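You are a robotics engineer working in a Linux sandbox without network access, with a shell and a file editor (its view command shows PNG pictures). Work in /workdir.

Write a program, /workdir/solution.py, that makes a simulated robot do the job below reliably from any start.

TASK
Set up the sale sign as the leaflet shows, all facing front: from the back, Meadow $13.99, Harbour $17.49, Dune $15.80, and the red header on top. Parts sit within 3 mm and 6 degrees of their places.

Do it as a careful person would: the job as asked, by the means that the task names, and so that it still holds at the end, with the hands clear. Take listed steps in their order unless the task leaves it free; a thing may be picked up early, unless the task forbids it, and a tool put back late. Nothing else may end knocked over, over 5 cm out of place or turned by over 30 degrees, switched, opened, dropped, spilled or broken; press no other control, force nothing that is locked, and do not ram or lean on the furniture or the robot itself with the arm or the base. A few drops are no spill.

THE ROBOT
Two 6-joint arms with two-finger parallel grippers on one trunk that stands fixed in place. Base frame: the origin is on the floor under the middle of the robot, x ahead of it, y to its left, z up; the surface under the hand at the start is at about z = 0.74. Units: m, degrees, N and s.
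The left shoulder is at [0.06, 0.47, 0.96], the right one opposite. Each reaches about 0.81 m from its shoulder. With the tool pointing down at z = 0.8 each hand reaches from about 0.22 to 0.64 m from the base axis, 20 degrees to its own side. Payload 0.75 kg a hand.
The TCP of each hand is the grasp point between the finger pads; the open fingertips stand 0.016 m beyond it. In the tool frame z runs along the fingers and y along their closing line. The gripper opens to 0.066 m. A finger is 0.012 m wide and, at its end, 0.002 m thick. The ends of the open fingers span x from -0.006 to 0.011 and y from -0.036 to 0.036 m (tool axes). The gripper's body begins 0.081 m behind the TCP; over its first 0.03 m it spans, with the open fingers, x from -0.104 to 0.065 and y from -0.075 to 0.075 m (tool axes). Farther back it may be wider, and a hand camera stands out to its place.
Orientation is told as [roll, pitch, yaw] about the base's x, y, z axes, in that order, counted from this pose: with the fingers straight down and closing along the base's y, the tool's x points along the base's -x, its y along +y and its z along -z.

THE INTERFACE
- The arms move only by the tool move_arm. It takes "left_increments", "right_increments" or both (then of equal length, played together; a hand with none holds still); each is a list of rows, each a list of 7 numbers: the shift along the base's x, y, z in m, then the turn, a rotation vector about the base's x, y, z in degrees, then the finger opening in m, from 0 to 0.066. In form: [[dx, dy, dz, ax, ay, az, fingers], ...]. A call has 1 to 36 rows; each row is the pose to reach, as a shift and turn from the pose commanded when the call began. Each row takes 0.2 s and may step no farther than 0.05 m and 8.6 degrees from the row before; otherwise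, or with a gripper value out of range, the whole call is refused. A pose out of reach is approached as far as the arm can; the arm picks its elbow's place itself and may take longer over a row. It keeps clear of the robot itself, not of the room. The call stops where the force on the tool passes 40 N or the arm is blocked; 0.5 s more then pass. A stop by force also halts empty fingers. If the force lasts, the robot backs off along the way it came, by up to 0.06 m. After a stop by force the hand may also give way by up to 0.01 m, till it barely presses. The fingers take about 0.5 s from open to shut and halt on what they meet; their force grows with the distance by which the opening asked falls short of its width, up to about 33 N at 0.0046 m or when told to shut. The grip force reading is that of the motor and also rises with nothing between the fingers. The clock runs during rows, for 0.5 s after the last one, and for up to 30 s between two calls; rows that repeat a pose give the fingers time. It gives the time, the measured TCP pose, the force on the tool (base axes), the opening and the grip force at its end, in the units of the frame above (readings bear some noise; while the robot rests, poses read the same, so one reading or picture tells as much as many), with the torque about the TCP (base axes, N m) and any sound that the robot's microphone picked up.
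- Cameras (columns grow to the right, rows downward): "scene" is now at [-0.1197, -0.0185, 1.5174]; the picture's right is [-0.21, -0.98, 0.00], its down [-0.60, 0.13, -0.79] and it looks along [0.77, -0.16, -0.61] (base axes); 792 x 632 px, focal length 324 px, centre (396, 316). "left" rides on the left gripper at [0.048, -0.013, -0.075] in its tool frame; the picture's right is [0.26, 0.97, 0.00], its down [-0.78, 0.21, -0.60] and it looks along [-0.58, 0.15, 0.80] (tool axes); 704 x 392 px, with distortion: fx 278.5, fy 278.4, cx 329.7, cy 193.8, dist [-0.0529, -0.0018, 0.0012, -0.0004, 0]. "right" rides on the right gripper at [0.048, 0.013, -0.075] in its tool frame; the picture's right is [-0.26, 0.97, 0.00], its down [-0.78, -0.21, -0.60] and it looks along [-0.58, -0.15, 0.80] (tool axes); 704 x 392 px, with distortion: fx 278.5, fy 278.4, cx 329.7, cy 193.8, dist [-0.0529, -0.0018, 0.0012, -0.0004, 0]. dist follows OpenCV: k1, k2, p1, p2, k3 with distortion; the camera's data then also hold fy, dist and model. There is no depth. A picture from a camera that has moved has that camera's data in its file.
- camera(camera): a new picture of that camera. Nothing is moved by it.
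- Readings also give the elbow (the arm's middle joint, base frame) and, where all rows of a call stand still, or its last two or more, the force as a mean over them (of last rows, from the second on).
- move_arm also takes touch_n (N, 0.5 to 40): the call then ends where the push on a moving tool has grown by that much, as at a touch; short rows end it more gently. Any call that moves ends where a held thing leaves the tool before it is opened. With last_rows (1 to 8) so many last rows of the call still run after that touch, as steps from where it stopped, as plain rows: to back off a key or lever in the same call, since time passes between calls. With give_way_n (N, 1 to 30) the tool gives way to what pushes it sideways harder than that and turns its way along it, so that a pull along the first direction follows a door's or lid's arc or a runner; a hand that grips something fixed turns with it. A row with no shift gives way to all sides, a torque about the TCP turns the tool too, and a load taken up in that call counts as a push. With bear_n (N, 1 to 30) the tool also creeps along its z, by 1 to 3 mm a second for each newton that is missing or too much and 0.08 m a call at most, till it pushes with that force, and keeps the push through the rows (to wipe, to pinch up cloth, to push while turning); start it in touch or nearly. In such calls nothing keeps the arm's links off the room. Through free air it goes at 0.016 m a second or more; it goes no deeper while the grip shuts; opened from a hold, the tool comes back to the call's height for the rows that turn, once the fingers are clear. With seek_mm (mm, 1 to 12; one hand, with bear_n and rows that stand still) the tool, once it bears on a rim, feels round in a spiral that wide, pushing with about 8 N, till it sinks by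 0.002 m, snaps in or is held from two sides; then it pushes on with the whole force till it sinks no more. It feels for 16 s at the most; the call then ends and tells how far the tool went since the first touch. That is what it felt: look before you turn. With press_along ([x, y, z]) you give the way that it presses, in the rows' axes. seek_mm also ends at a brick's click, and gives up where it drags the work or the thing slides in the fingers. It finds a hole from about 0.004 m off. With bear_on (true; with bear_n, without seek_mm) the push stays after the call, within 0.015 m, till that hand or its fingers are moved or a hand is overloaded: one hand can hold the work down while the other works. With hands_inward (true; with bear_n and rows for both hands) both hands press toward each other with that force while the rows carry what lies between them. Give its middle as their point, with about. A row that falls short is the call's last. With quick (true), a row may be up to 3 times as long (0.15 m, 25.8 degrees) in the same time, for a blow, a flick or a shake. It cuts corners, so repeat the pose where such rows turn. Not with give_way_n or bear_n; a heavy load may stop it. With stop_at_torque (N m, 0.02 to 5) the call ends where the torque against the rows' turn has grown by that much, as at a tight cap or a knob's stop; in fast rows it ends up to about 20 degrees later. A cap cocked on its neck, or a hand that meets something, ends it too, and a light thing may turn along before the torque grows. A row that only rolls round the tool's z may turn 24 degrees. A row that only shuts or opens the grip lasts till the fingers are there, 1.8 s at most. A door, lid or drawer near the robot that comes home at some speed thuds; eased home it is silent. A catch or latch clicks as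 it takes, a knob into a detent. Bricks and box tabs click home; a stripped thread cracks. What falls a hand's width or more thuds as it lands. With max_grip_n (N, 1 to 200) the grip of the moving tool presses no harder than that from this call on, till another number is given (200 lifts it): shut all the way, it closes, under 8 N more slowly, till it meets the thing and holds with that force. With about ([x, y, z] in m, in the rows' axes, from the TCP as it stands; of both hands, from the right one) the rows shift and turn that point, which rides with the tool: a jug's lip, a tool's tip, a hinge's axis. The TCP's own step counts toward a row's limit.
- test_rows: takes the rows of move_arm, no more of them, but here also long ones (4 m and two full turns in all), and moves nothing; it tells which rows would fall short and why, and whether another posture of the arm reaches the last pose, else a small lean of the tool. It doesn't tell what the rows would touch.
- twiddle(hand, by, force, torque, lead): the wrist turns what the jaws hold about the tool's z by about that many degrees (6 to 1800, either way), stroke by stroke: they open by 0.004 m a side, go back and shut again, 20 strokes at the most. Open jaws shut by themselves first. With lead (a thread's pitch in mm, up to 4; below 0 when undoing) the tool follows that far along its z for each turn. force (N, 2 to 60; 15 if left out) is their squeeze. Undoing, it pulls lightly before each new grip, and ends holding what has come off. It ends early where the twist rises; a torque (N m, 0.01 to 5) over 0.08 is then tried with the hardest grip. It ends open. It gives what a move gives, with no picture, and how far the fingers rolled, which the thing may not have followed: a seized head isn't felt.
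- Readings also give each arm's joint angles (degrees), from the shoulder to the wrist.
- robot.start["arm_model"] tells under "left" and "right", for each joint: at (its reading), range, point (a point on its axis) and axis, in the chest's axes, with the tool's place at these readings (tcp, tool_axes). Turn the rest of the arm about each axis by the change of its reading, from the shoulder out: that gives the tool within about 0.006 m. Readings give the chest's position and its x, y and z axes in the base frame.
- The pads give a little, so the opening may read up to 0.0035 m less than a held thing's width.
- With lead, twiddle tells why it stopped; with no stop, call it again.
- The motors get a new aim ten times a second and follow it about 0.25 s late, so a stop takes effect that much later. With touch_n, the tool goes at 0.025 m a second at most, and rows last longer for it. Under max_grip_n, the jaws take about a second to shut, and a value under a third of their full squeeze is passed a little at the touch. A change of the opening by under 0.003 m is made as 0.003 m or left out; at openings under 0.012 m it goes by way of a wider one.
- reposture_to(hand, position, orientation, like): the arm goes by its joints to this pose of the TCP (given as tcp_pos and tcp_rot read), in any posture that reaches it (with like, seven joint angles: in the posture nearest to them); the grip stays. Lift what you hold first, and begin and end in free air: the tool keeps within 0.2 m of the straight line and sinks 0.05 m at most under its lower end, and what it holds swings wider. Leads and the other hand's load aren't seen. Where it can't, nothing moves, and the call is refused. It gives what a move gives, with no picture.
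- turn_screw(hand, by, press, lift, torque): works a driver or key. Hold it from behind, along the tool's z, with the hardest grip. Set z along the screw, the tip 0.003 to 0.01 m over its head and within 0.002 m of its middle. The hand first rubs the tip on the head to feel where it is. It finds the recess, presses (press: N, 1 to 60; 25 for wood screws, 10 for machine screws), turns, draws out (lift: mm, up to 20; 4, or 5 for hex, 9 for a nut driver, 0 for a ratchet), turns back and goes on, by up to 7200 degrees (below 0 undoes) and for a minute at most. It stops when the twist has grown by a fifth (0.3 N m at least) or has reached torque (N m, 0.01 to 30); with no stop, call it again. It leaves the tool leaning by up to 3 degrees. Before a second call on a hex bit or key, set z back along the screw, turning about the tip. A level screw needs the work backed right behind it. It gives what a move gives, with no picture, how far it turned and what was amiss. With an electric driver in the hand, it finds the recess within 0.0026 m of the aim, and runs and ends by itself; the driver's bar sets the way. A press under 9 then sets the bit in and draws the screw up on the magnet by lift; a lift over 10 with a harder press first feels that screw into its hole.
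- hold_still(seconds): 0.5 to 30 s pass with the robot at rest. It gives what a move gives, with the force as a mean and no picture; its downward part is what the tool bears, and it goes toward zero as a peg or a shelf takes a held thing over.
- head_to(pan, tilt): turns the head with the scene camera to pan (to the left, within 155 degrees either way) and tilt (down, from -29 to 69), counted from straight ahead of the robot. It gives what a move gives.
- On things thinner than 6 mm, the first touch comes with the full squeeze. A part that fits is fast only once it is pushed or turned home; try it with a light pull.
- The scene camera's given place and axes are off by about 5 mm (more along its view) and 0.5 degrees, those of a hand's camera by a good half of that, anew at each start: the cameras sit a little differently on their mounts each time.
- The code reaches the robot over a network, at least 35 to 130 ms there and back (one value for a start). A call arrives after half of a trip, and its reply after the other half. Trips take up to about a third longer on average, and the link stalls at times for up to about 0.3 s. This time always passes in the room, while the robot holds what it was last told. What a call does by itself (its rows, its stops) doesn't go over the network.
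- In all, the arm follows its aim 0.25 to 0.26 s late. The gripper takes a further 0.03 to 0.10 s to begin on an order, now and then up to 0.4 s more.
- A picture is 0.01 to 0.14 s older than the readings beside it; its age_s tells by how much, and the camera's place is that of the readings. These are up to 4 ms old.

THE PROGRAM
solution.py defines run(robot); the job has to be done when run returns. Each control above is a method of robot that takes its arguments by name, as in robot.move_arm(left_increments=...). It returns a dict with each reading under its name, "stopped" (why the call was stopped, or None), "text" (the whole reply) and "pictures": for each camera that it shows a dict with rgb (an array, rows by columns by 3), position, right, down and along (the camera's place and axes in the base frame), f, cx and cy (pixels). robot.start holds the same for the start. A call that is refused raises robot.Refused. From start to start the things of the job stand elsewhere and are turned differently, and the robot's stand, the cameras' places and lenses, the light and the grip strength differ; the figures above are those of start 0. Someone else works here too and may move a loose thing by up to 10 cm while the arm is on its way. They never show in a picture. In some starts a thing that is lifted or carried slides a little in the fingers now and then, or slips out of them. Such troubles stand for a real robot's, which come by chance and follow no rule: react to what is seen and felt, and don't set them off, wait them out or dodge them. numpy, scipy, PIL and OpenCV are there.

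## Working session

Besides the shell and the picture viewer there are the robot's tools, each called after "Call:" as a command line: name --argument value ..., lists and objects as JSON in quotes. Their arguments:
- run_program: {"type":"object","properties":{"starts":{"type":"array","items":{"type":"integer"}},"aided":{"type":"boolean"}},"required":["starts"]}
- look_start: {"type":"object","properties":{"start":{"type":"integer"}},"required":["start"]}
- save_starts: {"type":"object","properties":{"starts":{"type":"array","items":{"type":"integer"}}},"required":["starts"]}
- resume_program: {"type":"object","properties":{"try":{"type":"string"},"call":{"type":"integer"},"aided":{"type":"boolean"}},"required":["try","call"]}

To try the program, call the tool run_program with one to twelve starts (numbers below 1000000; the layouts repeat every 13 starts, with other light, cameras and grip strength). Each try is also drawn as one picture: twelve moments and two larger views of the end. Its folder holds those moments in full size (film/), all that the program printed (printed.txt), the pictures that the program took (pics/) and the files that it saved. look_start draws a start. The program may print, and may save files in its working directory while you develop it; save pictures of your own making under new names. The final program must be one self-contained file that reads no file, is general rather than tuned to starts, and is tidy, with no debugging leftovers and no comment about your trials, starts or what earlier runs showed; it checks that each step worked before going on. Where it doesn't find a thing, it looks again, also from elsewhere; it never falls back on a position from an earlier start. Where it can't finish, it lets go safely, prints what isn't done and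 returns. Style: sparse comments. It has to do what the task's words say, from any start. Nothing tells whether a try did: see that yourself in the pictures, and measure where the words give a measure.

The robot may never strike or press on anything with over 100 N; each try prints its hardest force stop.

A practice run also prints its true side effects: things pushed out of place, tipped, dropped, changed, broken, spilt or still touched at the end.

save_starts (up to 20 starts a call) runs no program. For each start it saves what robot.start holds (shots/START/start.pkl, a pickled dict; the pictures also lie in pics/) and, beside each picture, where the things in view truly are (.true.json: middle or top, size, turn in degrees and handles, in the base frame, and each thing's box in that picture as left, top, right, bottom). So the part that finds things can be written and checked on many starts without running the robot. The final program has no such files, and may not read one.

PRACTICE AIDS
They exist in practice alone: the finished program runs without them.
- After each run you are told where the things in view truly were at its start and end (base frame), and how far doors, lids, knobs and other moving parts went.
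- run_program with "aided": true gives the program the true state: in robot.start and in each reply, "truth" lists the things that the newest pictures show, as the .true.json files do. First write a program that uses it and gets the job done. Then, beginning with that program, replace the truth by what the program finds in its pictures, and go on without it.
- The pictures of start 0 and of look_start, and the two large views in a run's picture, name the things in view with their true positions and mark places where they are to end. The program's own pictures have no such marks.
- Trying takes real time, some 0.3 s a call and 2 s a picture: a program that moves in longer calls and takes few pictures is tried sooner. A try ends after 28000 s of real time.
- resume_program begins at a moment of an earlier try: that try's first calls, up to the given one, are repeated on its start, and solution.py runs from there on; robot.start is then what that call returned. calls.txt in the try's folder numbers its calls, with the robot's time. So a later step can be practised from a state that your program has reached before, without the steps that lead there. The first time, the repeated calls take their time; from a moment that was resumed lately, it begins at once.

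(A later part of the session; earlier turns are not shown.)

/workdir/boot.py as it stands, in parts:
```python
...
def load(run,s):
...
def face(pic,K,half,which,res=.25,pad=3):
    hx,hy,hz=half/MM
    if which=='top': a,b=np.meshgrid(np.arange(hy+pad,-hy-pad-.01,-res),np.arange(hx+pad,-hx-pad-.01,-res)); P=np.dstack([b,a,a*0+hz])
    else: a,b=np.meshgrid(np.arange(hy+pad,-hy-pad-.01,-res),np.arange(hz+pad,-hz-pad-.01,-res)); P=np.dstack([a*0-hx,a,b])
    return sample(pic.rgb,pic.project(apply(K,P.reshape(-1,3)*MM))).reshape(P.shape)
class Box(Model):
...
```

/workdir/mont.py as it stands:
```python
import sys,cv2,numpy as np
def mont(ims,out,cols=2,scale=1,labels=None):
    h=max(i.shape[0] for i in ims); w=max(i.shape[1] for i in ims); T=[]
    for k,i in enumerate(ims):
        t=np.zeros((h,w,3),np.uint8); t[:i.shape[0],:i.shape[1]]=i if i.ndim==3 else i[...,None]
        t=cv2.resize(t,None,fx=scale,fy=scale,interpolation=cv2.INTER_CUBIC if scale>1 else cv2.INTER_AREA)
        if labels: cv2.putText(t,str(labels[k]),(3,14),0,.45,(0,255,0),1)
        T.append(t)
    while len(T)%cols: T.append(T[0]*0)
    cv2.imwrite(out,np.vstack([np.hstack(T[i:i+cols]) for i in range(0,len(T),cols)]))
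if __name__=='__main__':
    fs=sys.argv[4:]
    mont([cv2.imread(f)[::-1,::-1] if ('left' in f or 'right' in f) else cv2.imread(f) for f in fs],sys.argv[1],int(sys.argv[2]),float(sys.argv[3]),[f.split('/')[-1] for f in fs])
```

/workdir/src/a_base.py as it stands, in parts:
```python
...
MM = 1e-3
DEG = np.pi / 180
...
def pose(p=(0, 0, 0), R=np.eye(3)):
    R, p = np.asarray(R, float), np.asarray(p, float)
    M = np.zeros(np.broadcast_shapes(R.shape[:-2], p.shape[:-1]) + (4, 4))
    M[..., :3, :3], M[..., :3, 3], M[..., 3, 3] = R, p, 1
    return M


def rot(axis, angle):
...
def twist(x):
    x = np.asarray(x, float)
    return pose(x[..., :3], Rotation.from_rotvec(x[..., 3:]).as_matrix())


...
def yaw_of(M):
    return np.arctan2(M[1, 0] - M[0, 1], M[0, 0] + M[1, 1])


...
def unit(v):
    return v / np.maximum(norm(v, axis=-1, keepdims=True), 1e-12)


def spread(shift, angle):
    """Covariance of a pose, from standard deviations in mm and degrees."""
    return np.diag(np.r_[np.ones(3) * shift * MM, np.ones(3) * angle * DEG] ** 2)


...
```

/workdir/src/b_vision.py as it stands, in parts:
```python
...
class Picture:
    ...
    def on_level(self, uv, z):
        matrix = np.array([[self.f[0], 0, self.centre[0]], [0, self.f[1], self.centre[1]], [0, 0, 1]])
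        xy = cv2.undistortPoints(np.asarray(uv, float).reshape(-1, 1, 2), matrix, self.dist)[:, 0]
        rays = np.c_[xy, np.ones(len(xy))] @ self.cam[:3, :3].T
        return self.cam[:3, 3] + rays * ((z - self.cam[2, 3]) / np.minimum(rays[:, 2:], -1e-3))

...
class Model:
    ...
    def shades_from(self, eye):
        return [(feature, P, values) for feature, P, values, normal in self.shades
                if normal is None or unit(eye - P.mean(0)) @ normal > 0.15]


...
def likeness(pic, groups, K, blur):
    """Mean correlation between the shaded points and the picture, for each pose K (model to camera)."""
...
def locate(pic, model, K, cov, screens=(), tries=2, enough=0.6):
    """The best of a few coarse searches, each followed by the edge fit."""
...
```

View /workdir/v/a.png

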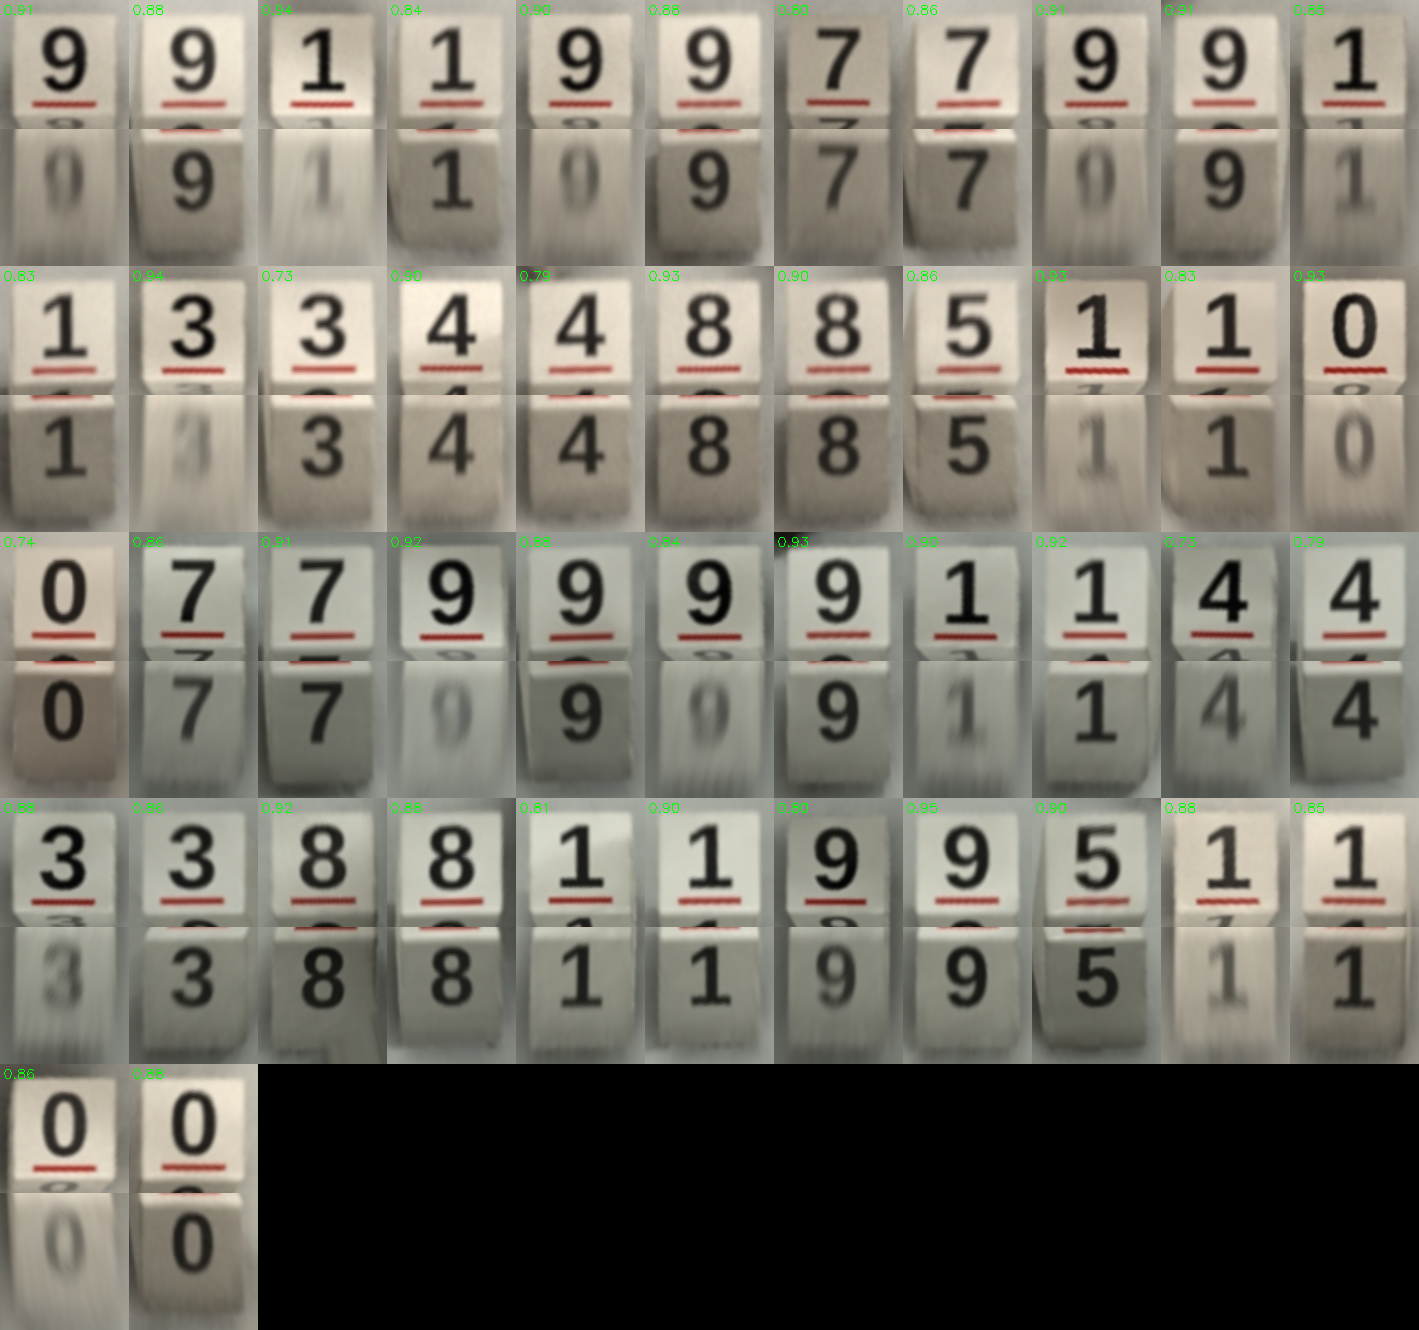

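```bash
cd /workdir; cat > boot2.py <<'EOF'
from boot import *
keep=pickle.load(open('boot.pkl','rb')); P1=load('009',1); half=np.array([13,13,14])*MM; m=Box(half)
E=twist(np.r_[-1e-3,1e-3,1e-3,0,1.5*DEG,-5.4*DEG])
# the 2s: pixel positions read from the upside-down montage
for idx,(u,v) in ((18,(229,1462-1176)),(19,(897-704,1511-1176)),(5,(335,757-392)),(5,(268,667-392))):
    pic=P1[idx-1]; pic.cam=pic.tool@E@pic.mount; p=pic.on_level([[703-u,391-v]],.768)[0]; best=None
    for a in range(-45,46,15):
        fit=locate(pic,m,inv(pic.cam)@pose((p[0],p[1],.754),rot(2,a*DEG)),spread(3,np.array([2,2,6])),tries=1)
        sc=likeness(pic,m.shades_from(inv(fit.K)[:3,3]),fit.K,1)+fit.support
        if best is None or sc>best[0]: best=(sc,fit)
    print(idx,best[0],best[1].support,(pic.cam@best[1].K)[:3,3],yaw_of(pic.cam@best[1].K)/DEG); keep.append((pic,'2',None,best[1].K,best[1].support))
def norm_face(pic,K,half,w):
    g=face(pic,K,half,w,pad=0).mean(2); white=cv2.GaussianBlur(cv2.morphologyEx(g,cv2.MORPH_CLOSE,np.ones((25,25))),(0,0),4); d=1-g/white
    return d/np.percentile(d[12:-12,12:-12],97)
T={};ims=[]
for k in '012345789':
    tops=[(norm_face(p,K,half,'top'),(unit(inv(K)[:3,3])[2])**2/norm(K[:3,3])**2) for p,kk,M,K,s in keep if kk==k]
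    ref=sum(t*w for t,w in tops)/sum(w for t,w in tops)
    for it in range(2):
        al=[]; Ws=[]
        for t,w in tops:
            W=np.eye(2,3,dtype='f4'); mask=np.zeros(t.shape,'u1'); mask[5:-5,10:-10]=1
            W=cv2.findTransformECC(ref.astype('f4'),t.astype('f4'),W,cv2.MOTION_AFFINE,(3,50,1e-5),mask,3)[1]; al.append(cv2.warpAffine(t,W,t.shape[::-1],flags=cv2.WARP_INVERSE_MAP|cv2.INTER_CUBIC,borderMode=cv2.BORDER_REPLICATE))
        ref=sum(t*w for t,(_,w) in zip(al,tops))/sum(w for t,w in tops)
    T[k]=ref; ims.append(np.clip(255-255*ref,0,255).astype('u1'))
    u=ref[80:100,10:-10].clip(0); b=u>.45*u.max(); ys,xs=np.nonzero(b); print(k,len(tops),'underline x %.2f y %.2f len %.1f'%(13-(80+(ys*u[b]).sum()/u[b].sum())/4,13-(10+xs.mean())/4,(np.ptp(xs)+1)/4),b.sum()/(np.ptp(xs)+1)/4,end=' ')
    ys,xs=np.nonzero(ref[4:82,10:-10]>.5); print('glyph x',13-(4+ys.min())/4,13-(4+ys.max())/4,'y',13-(10+xs.min())/4,13-(10+xs.max())/4)
    for p,kk,M,K,s in keep:
        if kk==k and unit(inv(K)[:3,3])[0]<-.6:
            f=norm_face(p,K,half,'front'); W=np.array([[.93,0,3.5],[0,.93,0]],'f4'); r=ref[:82].astype('f4').copy(); r[:5]=0; r[:,:10]=0; r[:,-10:]=0; mask=np.zeros(f.shape,'u1'); mask[4:80,12:-12]=1
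            W=cv2.findTransformECC(r,f.astype('f4'),W,cv2.MOTION_AFFINE,(3,50,1e-5),mask,3)[1]; c=W@[52,52-2*4,1]; print('    front scale',W[0,0].round(3),W[1,1].round(3),'centre(x=2) y,z',13-c[0]/4,14-c[1]/4)
mont(ims,'v/a.png',9,1.5); pickle.dump((T,keep),open('boot2.pkl','wb'))
hb=np.array([13,28,14])*MM
mont([face(p,K,hb,w)[...,::-1].astype('u1') for p,k,M,K,s in keep if not k.isdigit() for w in('top','front')],'v/b.png',6)
EOF
python3 boot2.py; python3 -c "
import cv2,numpy as np
a=cv2.imread('/workdir/v/a.png');b=cv2.imread('/workdir/v/b.png');w=max(a.shape[1],b.shape[1])
cv2.imwrite('/workdir/v/a.png',np.vstack([np.pad(x,((0,0),(0,w-x.shape[1]),(0,0))) for x in(a,b)]))"
```

```text
18 1.4018606152498303 0.8837209302325582 [0.54 0.2  0.75] -8.334245690083373
19 1.532226627335541 0.9295774647887324 [0.54 0.21 0.76] -8.186945602111473
5 1.541335185078501 1.0 [0.48 0.14 0.76] 4.81723589276172
5 1.5334093566847535 0.8918918918918919 [0.54 0.2  0.75] -9.561966942509162
0 4 underline x -9.85 y 0.01 len 15.8 1.5238095238095237 glyph x 9.0 -6.75 y 5.25 -5.25
    front scale 0.905 0.927 centre(x=2) y,z 0.33257545344531536 5.443048527464271
1 12 underline x -9.87 y 0.00 len 15.8 1.4841269841269842 glyph x 8.75 -6.5 y 4.75 -5.5
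    front scale 0.941 0.947 centre(x=2) y,z 0.08622352033853531 5.312829330563545
    front scale 0.949 0.967 centre(x=2) y,z 0.07626930996775627 5.014751307666302
    front scale 0.949 0.975 centre(x=2) y,z 0.3719980726018548 5.289232113631442
    front scale 0.931 0.936 centre(x=2) y,z -0.00446009635925293 5.714274236932397
    front scale 0.948 0.982 centre(x=2) y,z 0.2627295907586813 5.361188607290387
2 4 underline x -9.88 y 0.23 len 15.8 1.4801587301587302 glyph x 9.0 -6.5 y 5.5 -5.0
3 4 underline x -9.84 y 0.13 len 16.0 1.48046875 glyph x 9.0 -6.5 y 5.5 -5.25
    front scale 0.925 0.974 centre(x=2) y,z -0.2092049838975072 5.089076472446322
4 4 underline x -9.64 y 0.26 len 15.8 1.496031746031746 glyph x 8.75 -6.25 y 6.0 -5.75
    front scale 0.933 0.938 centre(x=2) y,z -0.2656772891059518 5.416684370487928
    front scale 0.926 0.937 centre(x=2) y,z -0.26215717010200024 5.657058686949313
5 2 underline x -9.77 y -0.32 len 16.0 1.77734375 glyph x 8.75 -6.5 y 4.75 -5.75
    front scale 0.918 0.94 centre(x=2) y,z -0.06692226231098175 5.358644679188728
    front scale 0.922 0.94 centre(x=2) y,z -0.032450173050165176 5.376562267541885
7 4 underline x -9.67 y 0.05 len 15.8 1.4880952380952381 glyph x 8.75 -6.25 y 5.25 -5.25
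    front scale 0.945 0.966 centre(x=2) y,z -0.23348349332809448 5.135894284583628
    front scale 0.963 0.971 centre(x=2) y,z 0.08174814842641354 4.949249846860766
8 4 underline x -9.76 y -0.23 len 16.0 1.62890625 glyph x 9.0 -6.5 y 5.5 -5.5
    front scale 0.91 0.952 centre(x=2) y,z 0.06668950128369033 5.1757411900907755
    front scale 0.908 0.943 centre(x=2) y,z -0.08521227864548564 5.144770143087953
    front scale 0.922 0.961 centre(x=2) y,z -0.27031114138662815 5.099239551462233
    front scale 0.892 0.912 centre(x=2) y,z -0.09890575264580548 5.419452618574724
9 12 underline x -9.89 y 0.31 len 16.0 1.61328125 glyph x 9.0 -6.75 y 5.5 -5.25
    front scale 0.918 0.947 centre(x=2) y,z -0.03632979467511177 5.032829456758918
    front scale 0.918 0.949 centre(x=2) y,z 0.033662923611700535 5.139616527594626
    front scale 0.914 0.948 centre(x=2) y,z 0.18520163837820292 5.3500750828534365
    front scale 0.915 0.916 centre(x=2) y,z -0.33614970557391644 4.995970631018281
    front scale 0.917 0.948 centre(x=2) y,z -0.027371134725399315 5.359120040666312
    front scale 0.912 0.949 centre(x=2) y,z 0.09347349195741117 5.453580427449197
```

View /workdir/v/a.png

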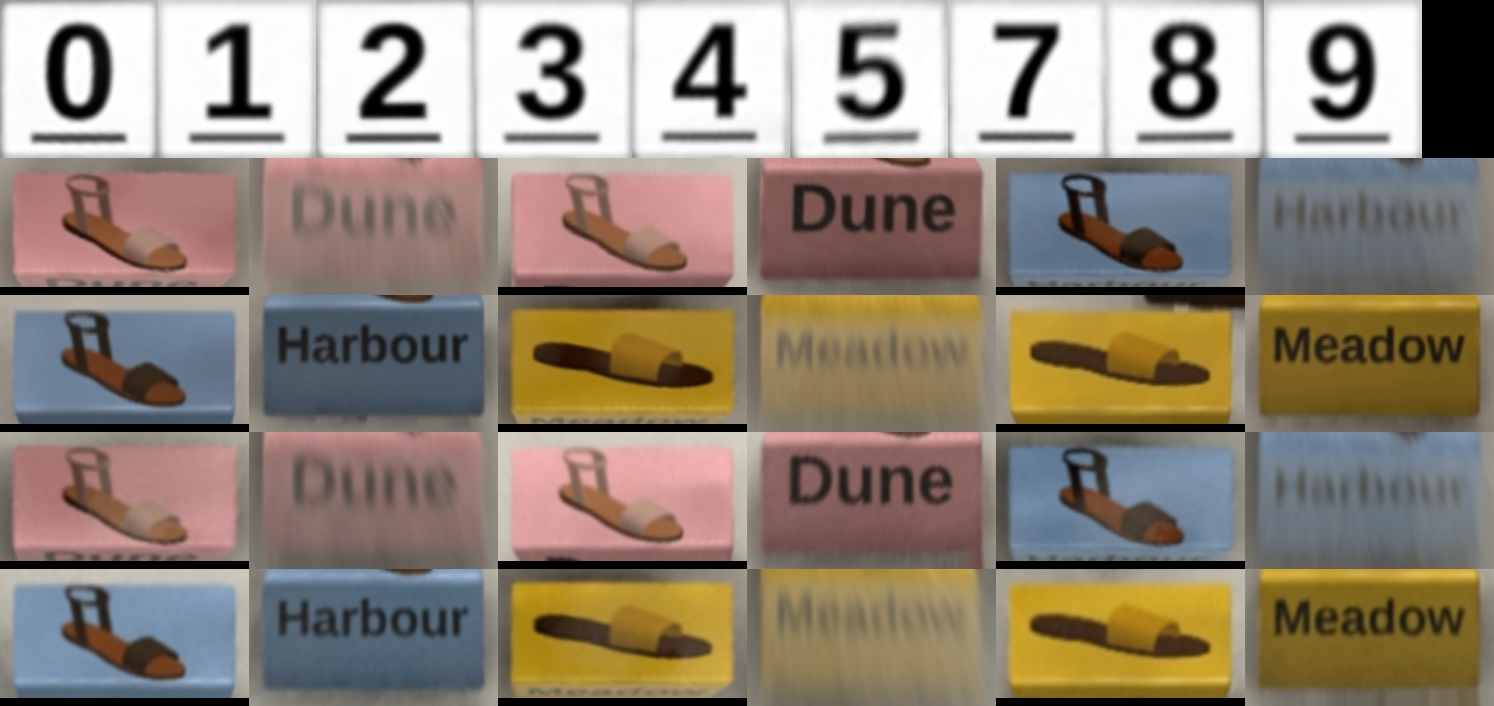

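```bash
cd /workdir; cat > boot3.py <<'EOF'
from boot import *
from scipy.ndimage import map_coordinates
T,keep=pickle.load(open('boot2.pkl','rb')); out=['','','# ---------------------------------------------------------------- the parts','','# Darkness of the prints from 0 to 9, row by row: digits in 1 mm cells, the blocks\' tops and fronts in 2 mm cells.','PRINTS = {']
def text(a,per):
    rows=[''.join(str(int(v)) for v in r) for r in np.clip(np.round(a*9),0,9)]
    return [' '.join(rows[i:i+per]) for i in range(0,len(rows),per)]
def emit(name,lines):
    head=f'    "{name}": '
    for i,l in enumerate(lines): out.append((head if i==0 else ' '*len(head))+'"'+l+(' "' if i<len(lines)-1 else '",'))
for k,ref in T.items():
    u=ref[84:99,14:-14].clip(0); u=u*(u>.3*u.max()); ys,xs=np.mgrid[84:99,14:ref.shape[1]-14]; cy,cx=(u*ys).sum()/u.sum(),(u*xs).sum()/u.sum(); sl=(u*(xs-cx)*(ys-cy)).sum()/(u*(xs-cx)**2).sum()
    x,y=np.meshgrid(np.arange(9,-7.1,-1),np.arange(6,-6.1,-1),indexing='ij')
    a=map_coordinates(ref,[cy-(x+9.8)*4-y*4*sl,cx-y*4],order=3); emit(k,text((a-.06)/.9,6))
hb=np.array([13,28,14])*MM
for k in('meadow','harbour','dune'):
    for w in('top','front'):
        ims=[]
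        for p,kk,M,K,s in keep:
            if kk==k and (w=='top' or unit(inv(K)[:3,3])[0]<-.55):
                g=face(p,K,hb,w,pad=0).mean(2); ims.append(1-g/np.percentile(g[8:-8,8:-8],75))
        a=cv2.GaussianBlur(np.mean(ims,0),(0,0),2.2)[8:-7:8,12:-11:8]; a=a[:7] if w=='front' else a; print(a.shape)
        emit(k+' '+w,text((a/a.max()-.1)/.9,3 if w=='top' else 3))
out.append('}'); open('src/d_prints.py','w').write('\n'.join(out)+'\n')
EOF
python3 boot3.py; cat src/d_prints.py
```

```text
(12, 26)
(7, 26)
(12, 26)
(7, 26)
(12, 26)
(7, 26)


# ---------------------------------------------------------------- the parts

# Darkness of the prints from 0 to 9, row by row: digits in 1 mm cells, the blocks' tops and fronts in 2 mm cells.
PRINTS = {
    "0": "0001466641000 0017999997200 0069975799600 0299710179820 0499400049950 0699200029960 "
         "0799200018970 0799200028970 0899100018970 0799200028970 0799200029960 0699300039950 "
         "0399500069930 0189842499700 0049999999300 0004899973000 0000023200000",
    "1": "0000134430000 0002689950000 0048999950000 0288559950000 0262049950000 0000049950000 "
         "0000049950000 0000049950000 0000049950000 0000039950000 0000049950000 0000049950000 "
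         "0000049950000 0122259962220 0399999999982 0388888888871 0011111111110",
    "2": "0002567652000 0048999998400 0289965799820 0599500169940 0355200049950 0000000059940 "
         "0000000289820 0000002799500 0000038996100 0000489951000 0004998400000 0049983000000 "
         "0289830000000 0699844444430 1899999999970 1788888899970 0011100111000",
    "3": "0002455542000 0048999997300 0389855699710 0698300179930 0343000059940 0000000069930 "
         "0000022489510 0000278984100 0000289985200 0000123489720 0000000049950 0233000029970 "
         "2898100039970 0699622379950 0289998999710 0026889875100 0000122210000",
    "4": "0000000333200 0000004898400 0000028999400 0000069899400 0000497599400 0002893399400 "
         "0006950299400 0049710399400 0179300399400 0595000399400 3995222599621 4999888999985 "
         "3777777899874 0000000399500 0000000399400 0000000387300 0000000011000",
    "5": "0233444444300 0488777777500 0599755555300 0699300110000 0698200000000 0698212211000 "
         "0799567764200 0799877898510 0677533479830 0222100049960 0000000029971 0111000029970 "
         "1565100049960 1699532489930 0379877999500 0035788864000 0001223210000",
    "7": "0244333444430 0699999999970 0588877789970 0111111149940 0000000179710 0000000499300 "
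         "0000002896000 0000006982000 0000039950000 0000079920000 0000399600000 0000699400000 "
         "0001899100000 0002998000000 0003997000000 0004886000000 0000110000000",
    "8": "0013555542000 0158988887300 0499743599720 0799300179930 0798200059940 0699300069930 "
         "0279732489500 0038988996100 0148977797300 0599511269830 1898100039960 2997000029981 "
         "2998100039980 0799511169950 0389977799720 0026888875200 0000122210000",
    "9": "0002456531000 0048999986100 0389855799500 0699400279820 1898100049940 1897100039950 "
         "1898200049960 0699510279970 0389966799970 0048999759960 0002443129960 0000000039940 "
         "0245100069920 0499622599600 0179988997200 0026899862000 0000122100000",
    "meadow top": "00000000000000000000000000 00000000000000000000000000 00000000000000000000000000 "
                  "00022210000011110000000000 01899987641122111111000000 01999998888533222245100000 "
                  "00146888988544333476652000 00000001257765544788888700 00000000000135677888888600 "
                  "00000000000000001222110000 00000000000000000000000000 00000000000000000000000000",
    "meadow front": "00000000000000000000000000 00000000000000010000000000 07507300000000080010000000 "
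                    "07717344616717490746618170 07554385515828082608554550 07172353344737381737181820 "
                    "00000002001011110120020100",
    "harbour top": "00000144463000000000000000 00000141058100000000000000 00000077468000000000000000 "
                   "00000048018000000000000000 00000049117200000000000000 00000569647300000000000000 "
                   "00000479755410022000000000 00000037755554677510000000 00000000266557777773000000 "
                   "00000000004668877666100000 00000000000157886666400000 00000000000001356666300000",
    "harbour front": "00000000000000000000000000 00000000000110000000000000 07107000000541001000000000 "
                     "08438157175577346728071840 08548147280432680448081800 07007547370455463628391800 "
                     "01001021220012002201220100",
    "dune top": "00000022242000000000000000 00000131035000000000000000 00000045345000000000000000 "
                "00000035016100000000000000 00000136215200000000000000 00000566555300000000000000 "
                "00000597555410000000000000 00000038865553111100000000 00000000267553111132000000 "
                "00000000004755323454000000 00000000000057644555400000 00000000000000356666400000",
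    "dune front": "00000000000000000000000000 00077761000000000000000000 00083058030040334400441000 "
                  "00082009282082673935638000 00082008282092650747858100 00082047183292650736512000 "
                  "00077762058582650632765000",
}
```

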